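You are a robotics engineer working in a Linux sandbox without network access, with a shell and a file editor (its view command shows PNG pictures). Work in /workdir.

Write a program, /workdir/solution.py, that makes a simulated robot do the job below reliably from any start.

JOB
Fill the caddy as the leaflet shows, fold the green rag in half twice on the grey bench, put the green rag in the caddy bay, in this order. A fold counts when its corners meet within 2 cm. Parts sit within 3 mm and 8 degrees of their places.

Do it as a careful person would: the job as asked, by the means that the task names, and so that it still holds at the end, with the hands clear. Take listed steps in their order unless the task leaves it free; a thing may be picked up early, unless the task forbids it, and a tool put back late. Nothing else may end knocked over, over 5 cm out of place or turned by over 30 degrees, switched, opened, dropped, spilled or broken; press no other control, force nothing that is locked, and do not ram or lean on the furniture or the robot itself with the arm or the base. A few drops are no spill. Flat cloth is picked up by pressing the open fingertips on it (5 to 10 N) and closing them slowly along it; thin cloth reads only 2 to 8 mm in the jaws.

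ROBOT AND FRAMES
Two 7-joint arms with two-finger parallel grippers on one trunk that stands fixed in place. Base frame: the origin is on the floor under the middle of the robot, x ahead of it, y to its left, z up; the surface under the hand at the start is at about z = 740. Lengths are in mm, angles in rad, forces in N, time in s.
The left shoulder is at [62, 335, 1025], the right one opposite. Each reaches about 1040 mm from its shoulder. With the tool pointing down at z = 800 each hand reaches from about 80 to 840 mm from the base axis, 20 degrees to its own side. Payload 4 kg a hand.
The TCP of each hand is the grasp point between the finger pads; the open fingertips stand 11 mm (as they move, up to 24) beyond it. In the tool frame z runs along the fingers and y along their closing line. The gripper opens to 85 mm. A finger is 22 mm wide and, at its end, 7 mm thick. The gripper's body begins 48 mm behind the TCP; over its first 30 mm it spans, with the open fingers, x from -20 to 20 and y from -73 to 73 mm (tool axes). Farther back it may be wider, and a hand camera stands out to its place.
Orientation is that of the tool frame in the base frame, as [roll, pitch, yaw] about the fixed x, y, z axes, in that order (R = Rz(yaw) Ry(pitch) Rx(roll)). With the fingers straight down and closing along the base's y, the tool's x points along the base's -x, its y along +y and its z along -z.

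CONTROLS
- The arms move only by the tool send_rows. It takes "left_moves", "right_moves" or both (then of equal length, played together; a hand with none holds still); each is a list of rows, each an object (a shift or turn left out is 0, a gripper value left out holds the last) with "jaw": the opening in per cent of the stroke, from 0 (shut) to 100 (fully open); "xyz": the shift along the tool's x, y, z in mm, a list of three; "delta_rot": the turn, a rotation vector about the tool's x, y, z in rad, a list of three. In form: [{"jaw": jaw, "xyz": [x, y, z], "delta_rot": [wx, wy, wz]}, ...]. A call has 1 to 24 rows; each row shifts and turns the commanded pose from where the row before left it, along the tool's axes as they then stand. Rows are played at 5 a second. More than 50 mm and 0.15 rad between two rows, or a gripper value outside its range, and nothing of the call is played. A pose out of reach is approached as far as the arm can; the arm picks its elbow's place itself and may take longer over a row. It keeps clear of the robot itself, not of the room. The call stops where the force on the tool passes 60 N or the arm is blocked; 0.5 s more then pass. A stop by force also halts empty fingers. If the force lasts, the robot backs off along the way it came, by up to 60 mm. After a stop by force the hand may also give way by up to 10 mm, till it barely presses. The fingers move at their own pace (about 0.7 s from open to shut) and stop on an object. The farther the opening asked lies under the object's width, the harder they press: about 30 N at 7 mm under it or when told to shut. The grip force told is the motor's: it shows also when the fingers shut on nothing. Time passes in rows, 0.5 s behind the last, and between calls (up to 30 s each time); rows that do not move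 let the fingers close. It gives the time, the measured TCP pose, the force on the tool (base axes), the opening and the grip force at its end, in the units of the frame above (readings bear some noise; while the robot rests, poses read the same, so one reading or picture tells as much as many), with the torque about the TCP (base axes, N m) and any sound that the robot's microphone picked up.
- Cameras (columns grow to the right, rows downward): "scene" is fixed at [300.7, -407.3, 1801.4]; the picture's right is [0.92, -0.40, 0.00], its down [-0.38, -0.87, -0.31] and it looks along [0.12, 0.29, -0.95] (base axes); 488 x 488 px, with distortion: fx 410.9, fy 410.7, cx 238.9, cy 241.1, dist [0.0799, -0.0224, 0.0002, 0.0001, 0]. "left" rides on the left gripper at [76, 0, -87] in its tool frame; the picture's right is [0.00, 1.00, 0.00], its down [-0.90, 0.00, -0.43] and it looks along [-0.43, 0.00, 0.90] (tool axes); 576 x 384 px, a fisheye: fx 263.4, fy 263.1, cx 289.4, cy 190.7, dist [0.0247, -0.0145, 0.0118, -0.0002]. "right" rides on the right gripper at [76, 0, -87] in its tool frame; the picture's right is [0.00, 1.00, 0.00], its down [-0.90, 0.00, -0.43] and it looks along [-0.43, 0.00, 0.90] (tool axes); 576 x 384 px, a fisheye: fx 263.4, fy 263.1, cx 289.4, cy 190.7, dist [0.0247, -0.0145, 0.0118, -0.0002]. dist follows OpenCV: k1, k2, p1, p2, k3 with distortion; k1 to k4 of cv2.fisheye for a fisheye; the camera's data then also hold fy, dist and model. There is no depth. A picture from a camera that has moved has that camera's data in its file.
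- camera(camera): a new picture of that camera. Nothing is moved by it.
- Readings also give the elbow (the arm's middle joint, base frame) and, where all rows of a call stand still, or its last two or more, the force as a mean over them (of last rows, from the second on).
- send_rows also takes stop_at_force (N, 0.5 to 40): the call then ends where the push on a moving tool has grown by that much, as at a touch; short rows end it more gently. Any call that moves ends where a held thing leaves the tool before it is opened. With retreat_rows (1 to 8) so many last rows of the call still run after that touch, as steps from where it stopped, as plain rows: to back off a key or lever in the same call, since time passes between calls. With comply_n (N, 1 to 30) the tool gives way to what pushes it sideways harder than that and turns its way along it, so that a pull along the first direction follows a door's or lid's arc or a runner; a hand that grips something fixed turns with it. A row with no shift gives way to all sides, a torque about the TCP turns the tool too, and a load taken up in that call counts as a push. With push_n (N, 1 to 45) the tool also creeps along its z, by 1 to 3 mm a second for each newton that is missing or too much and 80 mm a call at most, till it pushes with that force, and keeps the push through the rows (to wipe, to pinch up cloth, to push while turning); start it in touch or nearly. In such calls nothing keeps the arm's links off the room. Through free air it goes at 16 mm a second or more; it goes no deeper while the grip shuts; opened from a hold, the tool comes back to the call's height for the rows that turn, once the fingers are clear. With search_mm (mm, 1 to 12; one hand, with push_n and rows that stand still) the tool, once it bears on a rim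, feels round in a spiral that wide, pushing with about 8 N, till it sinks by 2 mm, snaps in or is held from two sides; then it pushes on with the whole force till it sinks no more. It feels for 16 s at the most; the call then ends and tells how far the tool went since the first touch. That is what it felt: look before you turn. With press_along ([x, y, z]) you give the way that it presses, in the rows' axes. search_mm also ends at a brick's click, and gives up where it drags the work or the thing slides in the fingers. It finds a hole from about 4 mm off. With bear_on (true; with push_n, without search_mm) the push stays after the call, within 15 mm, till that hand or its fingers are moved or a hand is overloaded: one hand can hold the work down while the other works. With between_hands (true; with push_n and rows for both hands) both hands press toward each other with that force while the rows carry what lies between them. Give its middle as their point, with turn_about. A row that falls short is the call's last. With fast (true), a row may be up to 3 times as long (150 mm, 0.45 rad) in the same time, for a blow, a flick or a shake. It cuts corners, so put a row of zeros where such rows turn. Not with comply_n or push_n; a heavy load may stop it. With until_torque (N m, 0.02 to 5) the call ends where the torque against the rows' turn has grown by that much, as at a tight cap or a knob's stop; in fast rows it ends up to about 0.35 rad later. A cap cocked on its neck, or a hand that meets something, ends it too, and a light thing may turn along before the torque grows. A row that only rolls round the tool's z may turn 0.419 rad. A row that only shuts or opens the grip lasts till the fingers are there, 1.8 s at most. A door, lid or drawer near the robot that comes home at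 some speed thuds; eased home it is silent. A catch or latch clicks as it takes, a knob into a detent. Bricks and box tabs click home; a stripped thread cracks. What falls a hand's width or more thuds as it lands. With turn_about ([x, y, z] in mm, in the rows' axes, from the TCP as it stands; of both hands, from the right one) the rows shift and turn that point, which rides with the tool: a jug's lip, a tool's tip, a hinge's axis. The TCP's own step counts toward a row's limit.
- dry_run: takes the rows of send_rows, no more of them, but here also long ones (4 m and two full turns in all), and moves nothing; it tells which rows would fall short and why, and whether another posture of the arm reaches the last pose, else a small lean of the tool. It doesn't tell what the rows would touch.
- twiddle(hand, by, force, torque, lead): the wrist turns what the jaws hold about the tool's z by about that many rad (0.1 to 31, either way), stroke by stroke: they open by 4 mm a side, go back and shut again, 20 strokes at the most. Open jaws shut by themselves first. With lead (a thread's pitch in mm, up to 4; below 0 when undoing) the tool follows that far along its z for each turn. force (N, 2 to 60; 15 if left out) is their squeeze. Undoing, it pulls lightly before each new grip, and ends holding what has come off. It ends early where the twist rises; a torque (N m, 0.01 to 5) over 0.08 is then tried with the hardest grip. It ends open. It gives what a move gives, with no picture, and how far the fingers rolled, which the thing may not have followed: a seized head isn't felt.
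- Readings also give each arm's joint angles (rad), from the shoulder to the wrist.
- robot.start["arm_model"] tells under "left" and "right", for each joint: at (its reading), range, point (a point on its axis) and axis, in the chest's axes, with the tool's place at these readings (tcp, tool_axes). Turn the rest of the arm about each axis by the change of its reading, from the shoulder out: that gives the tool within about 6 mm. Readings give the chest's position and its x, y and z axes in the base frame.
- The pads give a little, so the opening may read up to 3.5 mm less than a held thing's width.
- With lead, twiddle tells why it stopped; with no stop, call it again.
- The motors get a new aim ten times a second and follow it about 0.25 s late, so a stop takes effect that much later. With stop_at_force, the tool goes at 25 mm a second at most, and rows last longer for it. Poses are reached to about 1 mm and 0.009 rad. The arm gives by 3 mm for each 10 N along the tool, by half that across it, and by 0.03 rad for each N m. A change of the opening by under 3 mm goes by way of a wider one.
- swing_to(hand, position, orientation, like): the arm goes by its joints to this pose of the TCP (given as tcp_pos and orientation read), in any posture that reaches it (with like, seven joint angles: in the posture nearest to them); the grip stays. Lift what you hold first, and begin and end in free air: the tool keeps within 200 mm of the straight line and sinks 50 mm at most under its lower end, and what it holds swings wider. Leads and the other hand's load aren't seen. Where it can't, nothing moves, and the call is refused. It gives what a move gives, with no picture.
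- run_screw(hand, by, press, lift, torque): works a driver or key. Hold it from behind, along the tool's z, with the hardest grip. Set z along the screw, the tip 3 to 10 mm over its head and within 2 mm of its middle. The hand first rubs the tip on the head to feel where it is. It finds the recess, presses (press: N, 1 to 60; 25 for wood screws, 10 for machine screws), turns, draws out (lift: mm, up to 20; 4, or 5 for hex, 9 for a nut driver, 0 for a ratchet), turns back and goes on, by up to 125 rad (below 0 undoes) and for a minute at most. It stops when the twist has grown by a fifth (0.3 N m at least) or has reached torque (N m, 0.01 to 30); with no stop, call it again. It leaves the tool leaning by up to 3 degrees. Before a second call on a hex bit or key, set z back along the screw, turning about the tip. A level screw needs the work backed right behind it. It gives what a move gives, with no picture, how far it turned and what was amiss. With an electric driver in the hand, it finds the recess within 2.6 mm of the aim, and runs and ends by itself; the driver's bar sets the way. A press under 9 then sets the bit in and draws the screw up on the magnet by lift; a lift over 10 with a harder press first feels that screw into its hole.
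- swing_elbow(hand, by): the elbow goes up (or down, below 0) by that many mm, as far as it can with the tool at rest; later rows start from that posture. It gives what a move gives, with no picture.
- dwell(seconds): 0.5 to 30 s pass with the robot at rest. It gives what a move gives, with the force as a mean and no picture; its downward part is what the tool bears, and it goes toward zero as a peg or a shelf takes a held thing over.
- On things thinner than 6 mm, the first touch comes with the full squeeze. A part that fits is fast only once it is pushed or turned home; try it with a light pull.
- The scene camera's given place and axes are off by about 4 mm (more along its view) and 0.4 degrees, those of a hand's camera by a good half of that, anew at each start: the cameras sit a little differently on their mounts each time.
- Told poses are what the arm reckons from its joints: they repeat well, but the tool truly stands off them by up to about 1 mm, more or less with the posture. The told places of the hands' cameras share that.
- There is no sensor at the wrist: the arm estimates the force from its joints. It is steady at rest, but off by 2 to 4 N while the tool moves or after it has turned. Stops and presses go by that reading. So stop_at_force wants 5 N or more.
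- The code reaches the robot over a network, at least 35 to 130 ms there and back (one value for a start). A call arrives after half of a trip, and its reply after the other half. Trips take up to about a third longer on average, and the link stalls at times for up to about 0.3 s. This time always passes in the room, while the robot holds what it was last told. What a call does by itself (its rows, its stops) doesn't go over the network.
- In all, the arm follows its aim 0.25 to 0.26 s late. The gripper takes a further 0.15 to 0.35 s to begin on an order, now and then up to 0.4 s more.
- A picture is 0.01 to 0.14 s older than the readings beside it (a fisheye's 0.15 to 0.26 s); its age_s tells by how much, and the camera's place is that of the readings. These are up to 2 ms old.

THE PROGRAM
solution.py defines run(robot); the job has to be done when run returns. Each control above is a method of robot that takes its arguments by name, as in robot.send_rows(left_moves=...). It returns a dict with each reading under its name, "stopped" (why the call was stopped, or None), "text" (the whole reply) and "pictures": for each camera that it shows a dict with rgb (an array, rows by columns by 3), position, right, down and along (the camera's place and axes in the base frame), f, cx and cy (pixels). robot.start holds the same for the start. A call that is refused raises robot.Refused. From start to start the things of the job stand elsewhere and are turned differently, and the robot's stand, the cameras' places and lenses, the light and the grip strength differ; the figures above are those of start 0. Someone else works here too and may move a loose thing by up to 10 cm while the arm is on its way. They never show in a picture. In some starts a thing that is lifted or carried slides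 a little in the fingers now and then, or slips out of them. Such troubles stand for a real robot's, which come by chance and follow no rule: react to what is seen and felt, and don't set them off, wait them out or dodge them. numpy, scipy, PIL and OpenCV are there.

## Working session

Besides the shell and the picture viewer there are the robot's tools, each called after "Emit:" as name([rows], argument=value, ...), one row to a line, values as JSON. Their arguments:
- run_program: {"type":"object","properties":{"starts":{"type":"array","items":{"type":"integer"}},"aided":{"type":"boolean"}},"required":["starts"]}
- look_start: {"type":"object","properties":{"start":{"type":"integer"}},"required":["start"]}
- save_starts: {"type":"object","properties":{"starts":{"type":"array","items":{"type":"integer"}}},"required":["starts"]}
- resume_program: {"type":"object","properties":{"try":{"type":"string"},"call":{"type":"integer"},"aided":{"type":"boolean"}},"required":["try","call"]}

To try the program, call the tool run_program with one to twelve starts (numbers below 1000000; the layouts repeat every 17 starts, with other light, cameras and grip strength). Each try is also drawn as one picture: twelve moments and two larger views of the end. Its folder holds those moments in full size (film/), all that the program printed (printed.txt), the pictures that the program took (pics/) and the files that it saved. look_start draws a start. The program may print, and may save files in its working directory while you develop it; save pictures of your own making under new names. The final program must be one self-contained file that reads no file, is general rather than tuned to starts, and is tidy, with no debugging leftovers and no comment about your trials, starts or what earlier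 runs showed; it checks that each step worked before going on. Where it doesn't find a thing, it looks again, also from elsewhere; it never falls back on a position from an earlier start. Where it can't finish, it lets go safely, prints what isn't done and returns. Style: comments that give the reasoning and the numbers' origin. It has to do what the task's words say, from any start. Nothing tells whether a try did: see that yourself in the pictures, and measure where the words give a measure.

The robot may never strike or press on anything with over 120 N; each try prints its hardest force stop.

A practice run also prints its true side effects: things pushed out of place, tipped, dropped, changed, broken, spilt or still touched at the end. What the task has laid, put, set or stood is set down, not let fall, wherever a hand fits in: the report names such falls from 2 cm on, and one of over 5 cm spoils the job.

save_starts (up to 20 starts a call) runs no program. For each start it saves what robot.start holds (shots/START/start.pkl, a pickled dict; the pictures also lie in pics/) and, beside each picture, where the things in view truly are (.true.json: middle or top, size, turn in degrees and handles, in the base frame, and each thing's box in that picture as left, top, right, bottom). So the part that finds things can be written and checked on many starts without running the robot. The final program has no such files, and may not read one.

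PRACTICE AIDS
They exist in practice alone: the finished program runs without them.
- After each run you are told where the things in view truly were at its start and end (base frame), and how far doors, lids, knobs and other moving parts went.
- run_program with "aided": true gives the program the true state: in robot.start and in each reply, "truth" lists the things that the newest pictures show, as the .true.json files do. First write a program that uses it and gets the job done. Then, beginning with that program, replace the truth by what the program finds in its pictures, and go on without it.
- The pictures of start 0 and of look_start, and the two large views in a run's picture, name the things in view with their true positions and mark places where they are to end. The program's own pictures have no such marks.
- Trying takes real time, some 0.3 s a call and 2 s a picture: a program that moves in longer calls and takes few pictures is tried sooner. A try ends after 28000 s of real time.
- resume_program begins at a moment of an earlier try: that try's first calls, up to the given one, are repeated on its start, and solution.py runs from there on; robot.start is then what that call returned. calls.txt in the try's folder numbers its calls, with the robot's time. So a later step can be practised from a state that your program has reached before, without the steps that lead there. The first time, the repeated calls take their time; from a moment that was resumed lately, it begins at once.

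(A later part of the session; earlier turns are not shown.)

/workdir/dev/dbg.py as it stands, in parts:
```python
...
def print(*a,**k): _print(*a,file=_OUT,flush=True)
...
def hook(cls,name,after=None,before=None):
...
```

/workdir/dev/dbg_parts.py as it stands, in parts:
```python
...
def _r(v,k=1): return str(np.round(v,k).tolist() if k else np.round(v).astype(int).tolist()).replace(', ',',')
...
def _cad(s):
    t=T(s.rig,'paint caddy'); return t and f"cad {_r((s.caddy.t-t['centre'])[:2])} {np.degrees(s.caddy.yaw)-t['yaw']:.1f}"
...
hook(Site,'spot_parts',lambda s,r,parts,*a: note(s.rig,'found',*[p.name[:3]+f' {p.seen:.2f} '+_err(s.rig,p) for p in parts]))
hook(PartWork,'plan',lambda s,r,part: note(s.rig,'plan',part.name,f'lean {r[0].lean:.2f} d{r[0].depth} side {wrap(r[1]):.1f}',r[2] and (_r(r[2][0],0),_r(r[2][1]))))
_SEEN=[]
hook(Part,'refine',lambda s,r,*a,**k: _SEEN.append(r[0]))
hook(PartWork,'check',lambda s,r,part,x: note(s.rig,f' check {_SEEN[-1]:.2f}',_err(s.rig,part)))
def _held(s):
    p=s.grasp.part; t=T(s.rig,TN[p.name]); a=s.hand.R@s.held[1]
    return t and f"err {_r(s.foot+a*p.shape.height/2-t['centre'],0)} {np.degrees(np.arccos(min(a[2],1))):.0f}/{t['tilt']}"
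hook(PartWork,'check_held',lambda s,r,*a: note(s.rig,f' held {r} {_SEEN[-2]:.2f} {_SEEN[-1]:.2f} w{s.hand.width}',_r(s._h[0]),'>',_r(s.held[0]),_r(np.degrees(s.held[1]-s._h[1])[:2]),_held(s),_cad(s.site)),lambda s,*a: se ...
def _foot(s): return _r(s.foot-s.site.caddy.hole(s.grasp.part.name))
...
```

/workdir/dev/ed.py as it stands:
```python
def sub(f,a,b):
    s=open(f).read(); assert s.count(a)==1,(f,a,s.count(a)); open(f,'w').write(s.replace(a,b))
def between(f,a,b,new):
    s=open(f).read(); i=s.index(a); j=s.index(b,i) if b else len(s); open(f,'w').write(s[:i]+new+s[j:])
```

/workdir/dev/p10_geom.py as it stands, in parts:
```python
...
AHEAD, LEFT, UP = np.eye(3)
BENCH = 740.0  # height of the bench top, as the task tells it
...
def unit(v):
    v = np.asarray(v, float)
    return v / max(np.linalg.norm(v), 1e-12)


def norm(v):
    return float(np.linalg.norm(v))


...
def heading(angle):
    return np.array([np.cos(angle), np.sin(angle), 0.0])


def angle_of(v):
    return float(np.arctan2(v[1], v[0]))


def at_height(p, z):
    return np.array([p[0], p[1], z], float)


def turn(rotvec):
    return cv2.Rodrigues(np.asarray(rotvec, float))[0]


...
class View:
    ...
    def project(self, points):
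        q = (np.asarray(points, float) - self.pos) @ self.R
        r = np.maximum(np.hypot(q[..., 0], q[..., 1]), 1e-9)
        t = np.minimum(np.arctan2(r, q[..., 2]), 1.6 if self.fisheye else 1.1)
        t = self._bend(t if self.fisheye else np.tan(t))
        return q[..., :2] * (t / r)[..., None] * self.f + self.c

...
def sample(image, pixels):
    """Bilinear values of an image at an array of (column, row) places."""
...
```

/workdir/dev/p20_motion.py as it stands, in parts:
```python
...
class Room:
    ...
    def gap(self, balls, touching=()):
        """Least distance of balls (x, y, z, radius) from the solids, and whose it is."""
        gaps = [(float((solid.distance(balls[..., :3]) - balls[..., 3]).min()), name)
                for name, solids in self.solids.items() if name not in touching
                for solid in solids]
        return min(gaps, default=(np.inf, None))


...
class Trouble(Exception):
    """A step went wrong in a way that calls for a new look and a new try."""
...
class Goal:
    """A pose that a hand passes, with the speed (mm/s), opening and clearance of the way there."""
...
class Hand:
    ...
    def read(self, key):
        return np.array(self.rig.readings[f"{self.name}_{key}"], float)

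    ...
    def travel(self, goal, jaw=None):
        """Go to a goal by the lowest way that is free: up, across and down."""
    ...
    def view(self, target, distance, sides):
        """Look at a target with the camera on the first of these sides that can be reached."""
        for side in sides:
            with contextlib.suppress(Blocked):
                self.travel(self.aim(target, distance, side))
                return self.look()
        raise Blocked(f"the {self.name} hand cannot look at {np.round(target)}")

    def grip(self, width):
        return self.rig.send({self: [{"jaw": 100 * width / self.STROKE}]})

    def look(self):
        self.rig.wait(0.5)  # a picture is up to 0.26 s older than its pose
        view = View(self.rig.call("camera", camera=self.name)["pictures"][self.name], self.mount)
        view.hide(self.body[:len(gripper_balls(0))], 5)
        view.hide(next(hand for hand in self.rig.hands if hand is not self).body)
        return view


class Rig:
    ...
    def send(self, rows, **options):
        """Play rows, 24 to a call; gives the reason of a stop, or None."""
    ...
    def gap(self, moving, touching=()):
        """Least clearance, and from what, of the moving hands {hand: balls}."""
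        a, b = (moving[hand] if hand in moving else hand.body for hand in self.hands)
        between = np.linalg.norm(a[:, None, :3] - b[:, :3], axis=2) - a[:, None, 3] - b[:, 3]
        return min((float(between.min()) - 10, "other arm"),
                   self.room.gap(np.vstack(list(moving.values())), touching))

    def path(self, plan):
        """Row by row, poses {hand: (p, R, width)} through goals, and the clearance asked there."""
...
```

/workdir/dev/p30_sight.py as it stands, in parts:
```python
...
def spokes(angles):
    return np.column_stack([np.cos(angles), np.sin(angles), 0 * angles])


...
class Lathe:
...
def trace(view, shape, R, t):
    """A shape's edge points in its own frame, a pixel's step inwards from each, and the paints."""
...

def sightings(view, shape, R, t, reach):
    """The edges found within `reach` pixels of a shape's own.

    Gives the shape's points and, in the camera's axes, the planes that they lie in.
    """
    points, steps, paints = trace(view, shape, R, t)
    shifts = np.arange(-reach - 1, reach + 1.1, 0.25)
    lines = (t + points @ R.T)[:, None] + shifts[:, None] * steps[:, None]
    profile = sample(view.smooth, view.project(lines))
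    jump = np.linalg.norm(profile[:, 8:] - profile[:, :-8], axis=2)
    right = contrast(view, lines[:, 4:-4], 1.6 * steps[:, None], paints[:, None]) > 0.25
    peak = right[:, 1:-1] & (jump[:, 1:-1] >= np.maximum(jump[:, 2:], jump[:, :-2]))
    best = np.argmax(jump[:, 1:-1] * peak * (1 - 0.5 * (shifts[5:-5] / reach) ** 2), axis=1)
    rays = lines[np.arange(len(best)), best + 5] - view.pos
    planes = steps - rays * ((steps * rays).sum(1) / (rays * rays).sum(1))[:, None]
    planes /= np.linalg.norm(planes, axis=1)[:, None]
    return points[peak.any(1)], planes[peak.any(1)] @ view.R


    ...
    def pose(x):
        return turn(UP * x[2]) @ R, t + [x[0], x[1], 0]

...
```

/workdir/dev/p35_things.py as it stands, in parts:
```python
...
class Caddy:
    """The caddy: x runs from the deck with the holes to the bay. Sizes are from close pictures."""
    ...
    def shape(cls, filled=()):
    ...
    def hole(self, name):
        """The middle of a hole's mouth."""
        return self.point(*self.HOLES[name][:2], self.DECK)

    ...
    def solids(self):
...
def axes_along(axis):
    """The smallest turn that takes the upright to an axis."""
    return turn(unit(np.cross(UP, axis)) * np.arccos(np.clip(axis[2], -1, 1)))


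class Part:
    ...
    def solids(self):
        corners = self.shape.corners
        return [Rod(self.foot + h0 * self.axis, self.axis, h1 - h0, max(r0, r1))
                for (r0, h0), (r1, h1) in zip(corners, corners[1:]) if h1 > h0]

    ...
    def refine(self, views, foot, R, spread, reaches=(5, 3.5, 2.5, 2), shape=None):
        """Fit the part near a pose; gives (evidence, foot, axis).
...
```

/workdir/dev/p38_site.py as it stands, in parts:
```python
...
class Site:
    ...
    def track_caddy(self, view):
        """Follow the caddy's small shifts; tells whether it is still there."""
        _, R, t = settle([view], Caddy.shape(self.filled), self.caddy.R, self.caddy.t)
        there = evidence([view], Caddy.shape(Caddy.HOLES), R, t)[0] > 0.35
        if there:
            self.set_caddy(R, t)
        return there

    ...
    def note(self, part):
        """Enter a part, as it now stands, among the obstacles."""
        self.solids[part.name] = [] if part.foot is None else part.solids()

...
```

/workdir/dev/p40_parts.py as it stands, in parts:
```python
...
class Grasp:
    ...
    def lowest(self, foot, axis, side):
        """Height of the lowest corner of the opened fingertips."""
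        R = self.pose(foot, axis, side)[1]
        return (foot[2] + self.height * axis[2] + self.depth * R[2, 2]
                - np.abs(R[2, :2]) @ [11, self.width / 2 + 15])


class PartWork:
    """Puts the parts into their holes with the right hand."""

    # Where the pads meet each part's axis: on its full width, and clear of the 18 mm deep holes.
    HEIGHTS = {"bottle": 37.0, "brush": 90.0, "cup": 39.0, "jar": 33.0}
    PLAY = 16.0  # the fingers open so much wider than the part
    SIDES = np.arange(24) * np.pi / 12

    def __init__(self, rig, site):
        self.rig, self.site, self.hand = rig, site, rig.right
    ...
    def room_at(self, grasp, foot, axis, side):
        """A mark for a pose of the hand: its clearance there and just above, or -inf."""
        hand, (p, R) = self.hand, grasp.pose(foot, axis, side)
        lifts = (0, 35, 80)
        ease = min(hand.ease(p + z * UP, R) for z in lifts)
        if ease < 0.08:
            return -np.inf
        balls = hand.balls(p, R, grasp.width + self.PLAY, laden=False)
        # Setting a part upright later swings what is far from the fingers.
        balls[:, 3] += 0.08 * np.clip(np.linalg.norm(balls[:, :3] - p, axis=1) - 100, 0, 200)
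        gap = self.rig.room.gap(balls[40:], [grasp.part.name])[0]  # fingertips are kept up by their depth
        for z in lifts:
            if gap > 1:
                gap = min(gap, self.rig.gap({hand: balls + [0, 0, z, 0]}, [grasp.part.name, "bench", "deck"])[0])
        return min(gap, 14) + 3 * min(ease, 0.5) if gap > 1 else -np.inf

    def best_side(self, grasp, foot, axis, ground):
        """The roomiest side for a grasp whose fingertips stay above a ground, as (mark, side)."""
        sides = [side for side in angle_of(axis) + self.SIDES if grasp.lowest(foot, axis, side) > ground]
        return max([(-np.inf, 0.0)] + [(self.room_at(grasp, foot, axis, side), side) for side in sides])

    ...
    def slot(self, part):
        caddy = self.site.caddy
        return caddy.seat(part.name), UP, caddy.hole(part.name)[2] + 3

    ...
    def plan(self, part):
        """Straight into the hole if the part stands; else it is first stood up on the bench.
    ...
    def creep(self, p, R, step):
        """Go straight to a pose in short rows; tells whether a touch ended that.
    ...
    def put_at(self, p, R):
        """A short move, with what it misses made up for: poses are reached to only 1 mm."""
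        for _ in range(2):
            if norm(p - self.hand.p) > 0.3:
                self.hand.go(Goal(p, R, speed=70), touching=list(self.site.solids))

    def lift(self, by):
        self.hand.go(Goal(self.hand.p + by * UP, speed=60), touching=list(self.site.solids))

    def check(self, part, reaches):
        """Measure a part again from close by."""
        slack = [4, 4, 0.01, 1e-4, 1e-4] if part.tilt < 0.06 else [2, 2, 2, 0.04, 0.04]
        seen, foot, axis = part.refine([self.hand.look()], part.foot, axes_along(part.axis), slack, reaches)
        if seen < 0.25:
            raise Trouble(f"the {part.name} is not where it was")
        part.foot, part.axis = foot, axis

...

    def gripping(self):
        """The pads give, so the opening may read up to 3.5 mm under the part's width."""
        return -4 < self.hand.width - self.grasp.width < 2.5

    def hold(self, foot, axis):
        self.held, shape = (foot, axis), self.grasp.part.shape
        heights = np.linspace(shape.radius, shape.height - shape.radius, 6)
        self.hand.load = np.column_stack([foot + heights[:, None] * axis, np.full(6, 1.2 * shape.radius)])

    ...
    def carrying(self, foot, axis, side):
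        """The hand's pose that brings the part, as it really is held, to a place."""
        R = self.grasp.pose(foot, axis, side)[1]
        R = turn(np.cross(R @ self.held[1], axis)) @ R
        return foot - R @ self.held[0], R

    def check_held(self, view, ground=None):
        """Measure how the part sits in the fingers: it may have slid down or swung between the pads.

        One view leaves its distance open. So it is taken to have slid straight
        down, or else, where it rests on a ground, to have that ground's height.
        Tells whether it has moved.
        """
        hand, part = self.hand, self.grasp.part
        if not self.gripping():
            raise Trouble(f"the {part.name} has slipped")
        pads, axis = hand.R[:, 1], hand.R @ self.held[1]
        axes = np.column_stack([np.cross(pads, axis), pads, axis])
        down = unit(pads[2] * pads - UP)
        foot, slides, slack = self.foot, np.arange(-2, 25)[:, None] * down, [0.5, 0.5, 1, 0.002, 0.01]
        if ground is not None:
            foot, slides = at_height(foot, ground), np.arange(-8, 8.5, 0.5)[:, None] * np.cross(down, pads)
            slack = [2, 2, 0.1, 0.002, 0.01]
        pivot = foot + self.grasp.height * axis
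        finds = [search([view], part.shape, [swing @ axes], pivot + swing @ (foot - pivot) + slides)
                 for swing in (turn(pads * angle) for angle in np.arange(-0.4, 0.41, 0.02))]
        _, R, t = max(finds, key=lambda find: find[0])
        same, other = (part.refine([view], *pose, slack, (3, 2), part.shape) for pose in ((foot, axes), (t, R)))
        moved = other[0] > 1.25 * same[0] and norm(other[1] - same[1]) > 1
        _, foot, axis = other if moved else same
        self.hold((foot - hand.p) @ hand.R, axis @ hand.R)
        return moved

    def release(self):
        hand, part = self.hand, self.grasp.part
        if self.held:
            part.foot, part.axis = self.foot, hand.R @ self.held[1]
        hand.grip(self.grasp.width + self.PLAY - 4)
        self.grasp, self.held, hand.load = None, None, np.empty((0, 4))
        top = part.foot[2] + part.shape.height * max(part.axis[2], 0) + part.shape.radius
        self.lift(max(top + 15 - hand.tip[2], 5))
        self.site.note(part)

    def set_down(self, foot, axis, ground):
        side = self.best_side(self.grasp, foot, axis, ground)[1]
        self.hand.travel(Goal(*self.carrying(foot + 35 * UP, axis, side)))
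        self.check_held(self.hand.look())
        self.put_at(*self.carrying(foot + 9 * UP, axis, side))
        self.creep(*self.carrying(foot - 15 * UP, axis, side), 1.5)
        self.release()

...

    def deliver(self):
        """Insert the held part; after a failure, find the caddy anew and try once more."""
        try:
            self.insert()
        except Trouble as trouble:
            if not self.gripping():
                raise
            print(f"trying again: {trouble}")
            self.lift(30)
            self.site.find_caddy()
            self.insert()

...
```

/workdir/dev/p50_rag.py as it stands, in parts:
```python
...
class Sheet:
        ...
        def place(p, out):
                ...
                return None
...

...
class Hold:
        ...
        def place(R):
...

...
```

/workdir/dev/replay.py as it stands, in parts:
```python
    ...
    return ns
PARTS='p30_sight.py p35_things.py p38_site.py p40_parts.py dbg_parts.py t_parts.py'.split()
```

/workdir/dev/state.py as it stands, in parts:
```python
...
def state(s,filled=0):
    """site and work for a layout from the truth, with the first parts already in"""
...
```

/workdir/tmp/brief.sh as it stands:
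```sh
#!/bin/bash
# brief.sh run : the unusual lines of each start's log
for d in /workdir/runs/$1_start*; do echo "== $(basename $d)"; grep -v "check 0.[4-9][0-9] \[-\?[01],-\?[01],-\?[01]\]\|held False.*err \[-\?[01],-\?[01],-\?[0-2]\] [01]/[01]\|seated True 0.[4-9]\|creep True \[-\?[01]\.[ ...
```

View /workdir/tmp/a.png

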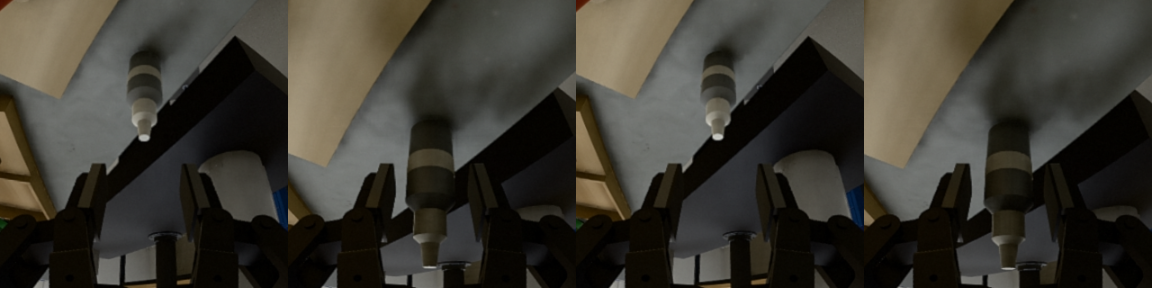

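```bash
cd /workdir/dev; python3 - <<'E'
exec(open('/workdir/dev/ed.py').read())
f='p40_parts.py'
between(f,'    def check(self','    def gripping','''    def check(self, part):
        """Measure a part again from close by."""
        slack = [4, 4, 0.01, 1e-4, 1e-4] if part.tilt < 0.06 else [2, 2, 2, 0.04, 0.04]
        seen, foot, axis = part.refine([self.hand.look()], part.foot, axes_along(part.axis), slack, (7, 4, 2.5))
        if seen < 0.22:
            raise Trouble(f"the {part.name} is not where it was")
        part.foot, part.axis = foot, axis

    def pick(self, grasp, side):
        hand, part, self.grasp = self.hand, grasp.part, grasp
        p, R = grasp.pose(part.foot, part.axis, side)
        top = max(part.foot[2], part.foot[2] + part.shape.height * part.axis[2]) + part.shape.radius
        above = (top + 5 - grasp.lowest(part.foot, part.axis, side)) * along_pads(R)
        hand.travel(Goal(p + above, R), jaw=grasp.width + self.PLAY)
        self.check(part)
        p, R = grasp.pose(part.foot, part.axis, side)
        self.put_at(p + above, R)
        if self.creep(p, R, 5) and norm(hand.p - p) > 4:
            raise Trouble(f"the fingers met something beside the {part.name}")
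        self.put_at(p, R)
        hand.grip(0)
        if not self.gripping():
            raise Trouble(f"the fingers missed the {part.name}")
        # The jaws have centred the part and set it square to themselves.
        flat = np.array([1, 0, 1])
        point = (part.foot + grasp.height * part.axis - hand.p) @ hand.R * flat
        axis = unit(part.axis @ hand.R * flat)
        self.hold(point - grasp.height * axis, axis)
        self.site.solids.pop(part.name)
        self.lift(28)

''')
sub(f,'''class PartWork:
''','''def along_pads(R):
    """The way up that runs along the pads, and so past what is between them."""
    return unit(UP - R[2, 1] * R[:, 1])


class PartWork:
''')
sub(f,'balls + [0, 0, z, 0]','balls + [*z * along_pads(R), 0]')
between(f,'    def check_held','    def release','')
between(f,'    def set_down','    def deliver','''    def lower(self, place, side, beyond):
        """Carry the part over a place (foot, axis) and lower it till it touches."""
        foot, axis = place
        self.hand.travel(Goal(*self.carrying(foot + 35 * UP, axis, side)))
        if not self.gripping():
            raise Trouble(f"the {self.grasp.part.name} has slipped")
        self.creep(*self.carrying(foot - beyond * UP, axis, side), 2)

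    def set_down(self, foot, axis, ground):
        self.lower((foot, axis), self.best_side(self.grasp, foot, axis, ground)[1], 8)
        self.release()

    def gauge(self):
        """Measure how the part sits in the fingers: it may have slid down or swung between the pads.

        One view leaves its distance open, so its foot is first set on the bay's plain floor.
        """
        hand, grasp, bay = self.hand, self.grasp, self.site.caddy.bay
        self.lower((bay, UP), self.best_side(grasp, bay, UP, bay[2])[1], 10)
        pads, pivot = hand.R[:, 1], self.foot + grasp.height * UP
        poses = [(turn(pads * angle), at_height(pivot + shift * np.cross(UP, pads), bay[2]))
                 for angle in np.arange(-0.4, 0.41, 0.01) for shift in np.arange(-7, 7.1, 0.5)]
        poses = [(R, t - R[:, 2] * [1, 1, 0] * (pivot[2] - bay[2]) / R[2, 2]) for R, t in poses]
        R, foot = poses[np.argmax(sharpness(hand.look(), grasp.part.shape, poses, pads))]
        self.hold((foot - hand.p) @ hand.R, R[:, 2] @ hand.R)
        self.lift(10)

    def insert(self):
        """The holes are only 1 mm wider than the parts, whose feet are chamfered by 1.5 mm.

        So the first aim is by sight; after a miss the grasp is measured and the hole is felt for.
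        """
        hand, site, part = self.hand, self.site, self.grasp.part
        side = self.best_side(self.grasp, *self.slot(part))[1]
        halfway = BENCH + (Caddy.DECK + Caddy.FLOOR) / 2

        def over(height, off=0):
            return self.carrying(site.caddy.hole(part.name) + height * UP + off, UP, side)

        for offsets in ([0], [0], 1.3 * spokes(side + np.arange(4) * np.pi / 2)):
            hand.travel(Goal(*over(30)))
            if not self.gripping() or not site.track_caddy(hand.look()):
                raise Trouble(f"the {part.name} or the caddy is not where it was")
            for off in offsets:
                if not self.creep(*over(6, off), 4):
                    self.put_at(*over(6, off))
                    self.creep(*over(-26, off), 1.6)
                # Feeling round would swing the long brush between the pads.
                if halfway < self.foot[2] < BENCH + Caddy.DECK + 2 and part.name != "brush":
                    self.rig.send({hand: [{}] * 3}, push_n=8, search_mm=3,
                                  press_along=(-UP @ hand.R).tolist())
                if self.foot[2] < halfway:
                    return self.release()
                self.lift(over(7)[0][2] - hand.p[2] if len(offsets) > 1 else 25)
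            if len(offsets) == 1:
                self.gauge()
        raise Trouble(f"the {part.name} does not go into its hole")

''')
sub('p30_sight.py','def sightings(view','''def sharpness(view, shape, poses, across):
    """For each pose, how sharply the picture changes at a round shape's circles, whatever the colours.

    In the gripper's shadow the paints are not to be trusted. Edges that face `across` are left out.
    """
    R, t = poses[len(poses) // 2]
    points, steps, _ = trace(view, shape, R, t)
    shown = sample(view.clear, view.project(t + points @ R.T)) > 0.99
    keep = shown & (np.abs(steps @ across) < 0.6 * np.linalg.norm(steps, axis=1))
    circle = np.round(3 * points[keep, 2] + np.hypot(*points[keep, :2].T))
    places = np.array([t + points[keep] @ R.T for R, t in poses])
    inner, outer = (sample(view.smooth, view.project(places + way * steps[keep])) for way in (1, -1))
    jump = np.linalg.norm(inner - outer, axis=-1) / ((inner + outer).mean(-1) / 2 + 25)
    return sum(np.log(0.1 + jump[:, circle == k].mean(1)) for k in set(circle))


def sightings(view''')
s=open('dbg_parts.py').read().split('\n'); s=[l for l in s if "'check_held'" not in l]
s='\n'.join(s).replace("lambda s,r,part,x: note","lambda s,r,part: note")+'''hook(PartWork,'gauge',lambda s,r: note(s.rig,' GAUGE',_r(s._h[0]),'>',_r(s.held[0]),_r(np.degrees(s.held[1]-s._h[1])[:2]),_held(s)),lambda s: setattr(s,'_h',s.held))
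hook(Site,'track_caddy',lambda s,r,v: 'PW' in _TRUTH and _TRUTH['PW'].held and note(s.rig,' held',r,_held(_TRUTH['PW']),_cad(s)))
hook(PartWork,'__init__',lambda s,r,*a: _TRUTH.__setitem__('PW',s))
'''
open('dbg_parts.py','w').write(s)
sub('../tmp/brief.sh','held False.*err','held True err')
E
cd ../tmp; export OMP_NUM_THREADS=1; cat > s2.py <<'E'
import sys; sys.path.insert(0,'/workdir/dev')
from state import *
rng=np.random.default_rng(int(sys.argv[1])); res={}
for it in range(int(sys.argv[2])):
    s=int(rng.integers(17)); k=int(rng.choice([0,2,3,3,4,5])); rig,site,w=state(s,k); p=site.parts[k]; site.solids.pop(p.name)
    for q in site.parts[k+1:]:
        if q.tilt>.06: q.foot,q.axis=at_height(q.middle,740),UP; site.note(q)
    while 1:
        c=np.array([site.front+rng.uniform(40,380),rng.uniform(site.wall+60,site.caddy.t[1]),740.]); a=heading(rng.uniform(0,7))
        if rng.random()<.15: c=site.caddy.bay+[*rng.uniform(-25,25,2),0]
        p.foot,p.axis=c+UP*p.shape.radius-a*p.shape.height/2,a
        b=np.array([[*(p.foot+a*h),p.shape.radius] for h in np.linspace(0,p.shape.height,8)])
        if rig.room.gap(b,['bench','bay'])[0]>3: break
    site.note(p); out=[]; t0=time.time()
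    for _ in range(4):
        try: g,side,place=w.plan(p)
        except Trouble as e: out.append('FAIL'); break
        out.append(f"l{g.lean:.2f}"+('' if not place else 'S' if place[1][2]>.5 else 'B'))
        p.foot,p.axis=(place or w.slot(p))[:2]; site.note(p)
        if not place: break
    print(s,p.name,c.round().tolist(),round(angle_of(a),1),*out,f'{time.time()-t0:.0f}s',flush=True)
E
python3 s2.py 1 14 > o1.txt 2>&1 & python3 s2.py 2 14 > o2.txt 2>&1; wait; cat o1.txt o2.txt
```

```text
8 brush [723.0, -604.0, 740.0] 0.4 FAIL 1s
14 brush [524.0, -255.0, 746.0] -2.4 l1.57B l1.57B l1.57B l1.57B 2s
13 orange bottle [359.0, -90.0, 746.0] -3.1 l1.57B l1.57B l1.57B l1.57B 1s
8 orange bottle [655.0, -533.0, 740.0] -2.9 l-1.05S l-0.00 1s
12 jar [596.0, -340.0, 740.0] 1.9 l0.75S l-0.00 1s
5 jar [632.0, -308.0, 740.0] 1.3 l0.75S l-0.00 1s
6 orange bottle [564.0, -172.0, 740.0] 3.0 l1.57B l-1.05S l-0.00 1s
15 grey bottle [625.0, -507.0, 740.0] -0.9 l1.57B l1.57B l1.57B l1.57B 1s
14 cup [518.0, -263.0, 746.0] 2.9 l1.57B l0.75S l-0.00 1s
0 cup [625.0, -409.0, 740.0] -2.5 l0.90S l-0.00 0s
12 jar [609.0, -256.0, 740.0] 0.9 l-1.05S l-0.00 2s
1 brush [626.0, -382.0, 740.0] -2.2 l-1.50 0s
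11 cup [510.0, -169.0, 746.0] 2.6 l0.75S l-0.00 1s
3 orange bottle [372.0, -662.0, 740.0] -2.7 l1.57B l-1.05S l-0.00 1s
14 orange bottle [501.0, -294.0, 740.0] 0.6 l-1.57B l-1.05S l-0.00 1s
13 cup [314.0, -603.0, 740.0] 1.9 l-1.57B l0.90S l-0.00 1s
5 brush [451.0, -498.0, 740.0] -1.6 l1.57B l1.57B l1.57B l1.57B 2s
3 brush [336.0, -676.0, 740.0] 1.4 l1.57B l1.57B l1.57B l1.57B 2s
8 cup [689.0, -341.0, 740.0] 2.8 l-1.05S l-0.00 1s
13 brush [543.0, -412.0, 740.0] -0.0 l-1.57B l1.57B l1.57B l1.57B 2s
1 cup [474.0, -575.0, 740.0] 0.3 l-0.75S l-0.00 0s
9 brush [457.0, -81.0, 746.0] -2.1 l1.57B l1.57B l1.57B l1.57B 2s
6 grey bottle [719.0, -246.0, 740.0] -2.3 l0.90S l0.15 0s
3 brush [628.0, -614.0, 740.0] -1.5 l1.57B l1.57B l1.57B l1.57B 2s
1 grey bottle [562.0, -51.0, 746.0] -0.8 l-1.05S l-0.00 1s
10 cup [338.0, -748.0, 740.0] 0.6 l0.60S l-0.00 1s
4 orange bottle [252.0, -499.0, 740.0] 1.5 l1.57B l1.57B l1.05S l-0.00 2s
13 orange bottle [388.0, -69.0, 746.0] -0.7 l-0.90S l-0.00 1s
```

```bash
cd /workdir; ls dev tmp runs | head -150; wc -l dev/*.py; cat dev/p10_geom.py
```

```text
dev:
arm.py
data.py
dbg.py
dbg_parts.py
dbg_rag.py
ed.py
env.py
fake.py
layouts.py
lg.py
mk.sh
mont.py
old
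p10_geom.py
p20_motion.py
p30_sight.py
p35_things.py
p38_site.py
p40_parts.py
p50_rag.py
r2.py
replay.py
state.py
sum.py
t_fold2.py
t_guard.py
t_parts.py
t_rag.py
t_scoop.py
t_site.py
t_stow.py
t_survey.py
tops.py
util.py
var.py
var.sh

runs:
002_start4
003_start0
004_start0
005_start0
005_start12
005_start16
005_start4
005_start9
006_start0
007_start0
008_start0
009_start0
010_start0
010_start1
010_start7
011_start0
011_start13
011_start3
011_start4
012_start0
012_start13
012_start15
012_start3
012_start6
012_start7
013_start0
014_start0
014_start1
014_start10
014_start13
014_start15
014_start2
014_start3
014_start5
014_start6
014_start7
014_start8
014_start9
015_start15
016_start15
017_start15
018_start15
019_start15
020_start15
021_start15
022_start15
023_start15
024_start15
025_start0
025_start1
025_start10
025_start13
025_start15
025_start16
025_start2
025_start3
025_start4
025_start6
025_start8
025_start9
026_start10
027_start0
027_start1
027_start11
027_start12
027_start2
027_start3
027_start5
027_start7
027_start8
027_start9
028_start15
029_start15
030_start15
031_start15
032_start15
033_start15
034_start15
035_start15
036_start15
037_start15
038_start17
038_start18
038_start19
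038_start20
038_start21
038_start22
038_start23
038_start24
038_start25
038_start26
038_start27
038_start28
039_start29
039_start30
039_start31
039_start32
039_start33
040_start17
040_start21
040_start29
041_start17
041_start21
041_start22
041_start29
042_start21
042_start25
042_start29
042_start30

tmp:
     1 dev/arm.py
    15 dev/data.py
    46 dev/dbg.py
    21 dev/dbg_parts.py
    33 dev/dbg_rag.py
     4 dev/ed.py
    10 dev/env.py
    35 dev/fake.py
    28 dev/layouts.py
    13 dev/lg.py
    16 dev/mont.py
   199 dev/p10_geom.py
   359 dev/p20_motion.py
   239 dev/p30_sight.py
   184 dev/p35_things.py
   185 dev/p38_site.py
   324 dev/p40_parts.py
   648 dev/p50_rag.py
   178 dev/r2.py
    46 dev/replay.py
    19 dev/state.py
    14 dev/sum.py
    14 dev/t_fold2.py
    33 dev/t_guard.py
     6 dev/t_parts.py
    37 dev/t_rag.py
    20 dev/t_scoop.py
    21 dev/t_site.py
    10 dev/t_stow.py
    27 dev/t_survey.py
    22 dev/tops.py
    26 dev/util.py
     1 dev/var.py
  2834 total
import contextlib
import functools
import itertools

import cv2
import numpy as np
from scipy import ndimage
from scipy.optimize import least_squares
from scipy.spatial.transform import Rotation

AHEAD, LEFT, UP = np.eye(3)
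BENCH = 740.0  # height of the bench top, as the task tells it


# ---------------------------------------------------------------- geometry

def unit(v):
    v = np.asarray(v, float)
    return v / max(np.linalg.norm(v), 1e-12)


def norm(v):
    return float(np.linalg.norm(v))


def wrap(angle):
    return (angle + np.pi) % (2 * np.pi) - np.pi


def heading(angle):
    return np.array([np.cos(angle), np.sin(angle), 0.0])


def angle_of(v):
    return float(np.arctan2(v[1], v[0]))


def at_height(p, z):
    return np.array([p[0], p[1], z], float)


def turn(rotvec):
    return cv2.Rodrigues(np.asarray(rotvec, float))[0]


def rotvec_of(R):
    return Rotation.from_matrix(R).as_rotvec()


def tool_down(side, lean=0.0, roll=0.0):
    """Tool axes with the fingers down and the camera towards heading `side`.

    `lean` tips the wrist towards the camera's side, `roll` towards tool y.
    """
    x = heading(side)
    R = np.column_stack([x, np.cross(-UP, x), -UP])
    return R @ turn([0, -lean, 0]) @ turn([roll, 0, 0])


class View:
    """One picture with its lens model."""

    def __init__(self, pic, mount=np.zeros(6)):
        self.rgb = np.ascontiguousarray(pic["rgb"])
        self.h, self.w = self.rgb.shape[:2]
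        u, _, vt = np.linalg.svd(np.column_stack([pic["right"], pic["down"], pic["along"]]))
        self.told = np.array(pic["position"], float), u @ vt
        self.remount(mount)
        self.f = np.array([pic["f"], pic.get("fy", pic["f"])], float)
        self.c = np.array([pic["cx"], pic["cy"]], float)
        self.fisheye = pic.get("model") == "fisheye"
        self.k = np.array(pic.get("dist", np.zeros(5)), float)
        # 1 where the room shows: inside the lens's circle and not behind the robot.
        self.clear = (cv2.blur(self.rgb.max(2), (5, 5)) > 3).astype(np.float32)

    def remount(self, mount):
        """Correct the told place by a shift and a turn in the camera's own axes."""
        pos, R = self.told
        self.pos, self.R = pos + R @ mount[:3], R @ turn(mount[3:])

    def _bend(self, t):
        k, s = self.k, t * t
        if self.fisheye:
            return t * (1 + s * (k[0] + s * (k[1] + s * (k[2] + s * k[3]))))
        return t * (1 + s * (k[0] + s * (k[1] + s * k[4])))

    def project(self, points):
        q = (np.asarray(points, float) - self.pos) @ self.R
        r = np.maximum(np.hypot(q[..., 0], q[..., 1]), 1e-9)
        t = np.minimum(np.arctan2(r, q[..., 2]), 1.6 if self.fisheye else 1.1)
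        t = self._bend(t if self.fisheye else np.tan(t))
        return q[..., :2] * (t / r)[..., None] * self.f + self.c

    def rays(self, pixels):
        m = (np.asarray(pixels, float) - self.c) / self.f
        r = np.maximum(np.hypot(m[..., 0], m[..., 1]), 1e-9)
        t = r.copy()
        for _ in range(6):
            t = t * r / self._bend(t)
        t = t if self.fisheye else np.arctan(t)
        d = np.concatenate([m * (np.sin(t) / r)[..., None], np.cos(t)[..., None]], -1)
        return d @ self.R.T

    def on_plane(self, pixels, z):
        d = self.rays(pixels)
        return self.pos + d * ((z - self.pos[2]) / np.minimum(d[..., 2], -1e-3))[..., None]

    def hide(self, balls, margin=10):
        """Mark what balls (x, y, z, radius) cover, and a margin (px) round it."""
        for ball in balls:
            ray = ball[:3] - self.pos
            if ray @ self.R[:, 2] > 0.35 * norm(ray) and norm(ray) > 1.5 * ball[3]:
                radius = self.f[0] * np.arcsin(ball[3] / norm(ray)) + margin
                cv2.circle(self.clear, self.project(ball[:3]).astype(int).tolist(), int(radius), 0, -1)

    def smooth(self):
        return cv2.GaussianBlur(self.rgb.astype(np.float32), (0, 0), 0.7)

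    def tone(self):
        """Colour against the bench's: log ratios red/green and blue/green, and log brightness.

        Cast and exposure differ from camera to camera and the light falls off
        across the bench, so brightness is taken against the bench nearby.
        """
        red, green, blue = np.moveaxis(np.log(self.smooth + 40), 2, 0)
        tone = np.dstack([red - green, blue - green, (red + green + blue) / 3])
        spots = self.on_plane(np.dstack(np.meshgrid(np.arange(0, self.w, 4), np.arange(0, self.h, 4))), BENCH)
        small = tone[::4, ::4]
        bench = (np.abs(spots[..., :2] - [540, -120]) < [190, 500]).all(2) & (self.clear[::4, ::4] > 0)
        grey = np.array([0, 0, 5.1])
        for within in ([0.13, 0.16, 0.6], [0.06, 0.07, 0.45], [0.04, 0.05, 0.35]):
            like = bench & (np.abs(small - grey) < within).all(2)
            grey = np.median(small[like], axis=0) if like.sum() > 30 else grey
        weight = like.astype(np.float32)
        light = cv2.GaussianBlur(weight * (small[..., 2] - grey[2]), (0, 0), 12)
        light /= cv2.GaussianBlur(weight, (0, 0), 12) + 0.01
        tone[..., 2] -= cv2.resize(light, (self.w, self.h))
        return (tone - grey).astype(np.float32)


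def sample(image, pixels):
    """Bilinear values of an image at an array of (column, row) places."""
    pixels = np.asarray(pixels, np.float32)
    flat = pixels.reshape(-1, 2)
    width = 1024  # cv2.remap takes no map side of 32767 or more
    padded = np.zeros(((len(flat) // width + 1) * width, 2), np.float32)
    padded[:len(flat)] = flat
    out = cv2.remap(image, padded.reshape(-1, width, 2), None, cv2.INTER_LINEAR)
    out = out.reshape((-1,) + image.shape[2:])[:len(flat)]
    return out.reshape(pixels.shape[:-1] + image.shape[2:])


class Arm:
    """Kinematics of one arm from the model that the robot tells."""

    def __init__(self, model, chest, chest_axes):
        C = np.array(chest_axes, float).T
        self.q0 = np.array(model["at"], float)
        self.range = np.array(model["range"], float)
        self.points = np.array(model["point"], float) @ C.T + chest
        self.axes = np.array([unit(a) for a in model["axis"]]) @ C.T
        self.tcp = C @ np.array(model["tcp"], float) + chest
        u, _, vt = np.linalg.svd(C @ np.array(model["tool_axes"], float).T)
        self.tool = u @ vt

    def forward(self, q):
        """TCP, tool axes, and each joint's point and axis."""
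        R, t = np.eye(3), np.zeros(3)
        points, axes = np.empty((7, 3)), np.empty((7, 3))
        for i in range(7):
            points[i], axes[i] = R @ self.points[i] + t, R @ self.axes[i]
            step = turn(axes[i] * (q[i] - self.q0[i]))
            R, t = step @ R, step @ (t - points[i]) + points[i]
        return R @ self.tcp + t, R @ self.tool, points, axes

    def solve(self, p, R, q, upright=0.0, steps=40):
        """Joint angles near q for a pose, or None.

        With `upright` the spare freedom is used to raise the elbow.
        """
        q = np.array(q, float)
        low, high = self.range[:, 0] + 0.04, self.range[:, 1] - 0.04
        for i in range(steps):
            at, axes_at, points, axes = self.forward(q)
            error = np.concatenate([(p - at) / 300, cv2.Rodrigues(R @ axes_at.T)[0].ravel()])
            free = upright if i < steps - 8 else 0.0
            if norm(error) < 1e-3 and not free:
                return q
            J = np.vstack([np.cross(axes, at - points).T / 300, axes.T])
            inverse = J.T @ np.linalg.inv(J @ J.T + 1e-3 * np.eye(6))
            dq = inverse @ error
            if free:
                rise = np.zeros(7)
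                rise[:3] = np.cross(axes[:3], points[3] - points[:3])[:, 2] / 300
                dq += free * (np.eye(7) - inverse @ J) @ rise
            q = np.clip(q + dq * min(1.0, 0.4 / max(np.abs(dq).max(), 1e-9)), low, high)
        return None
```

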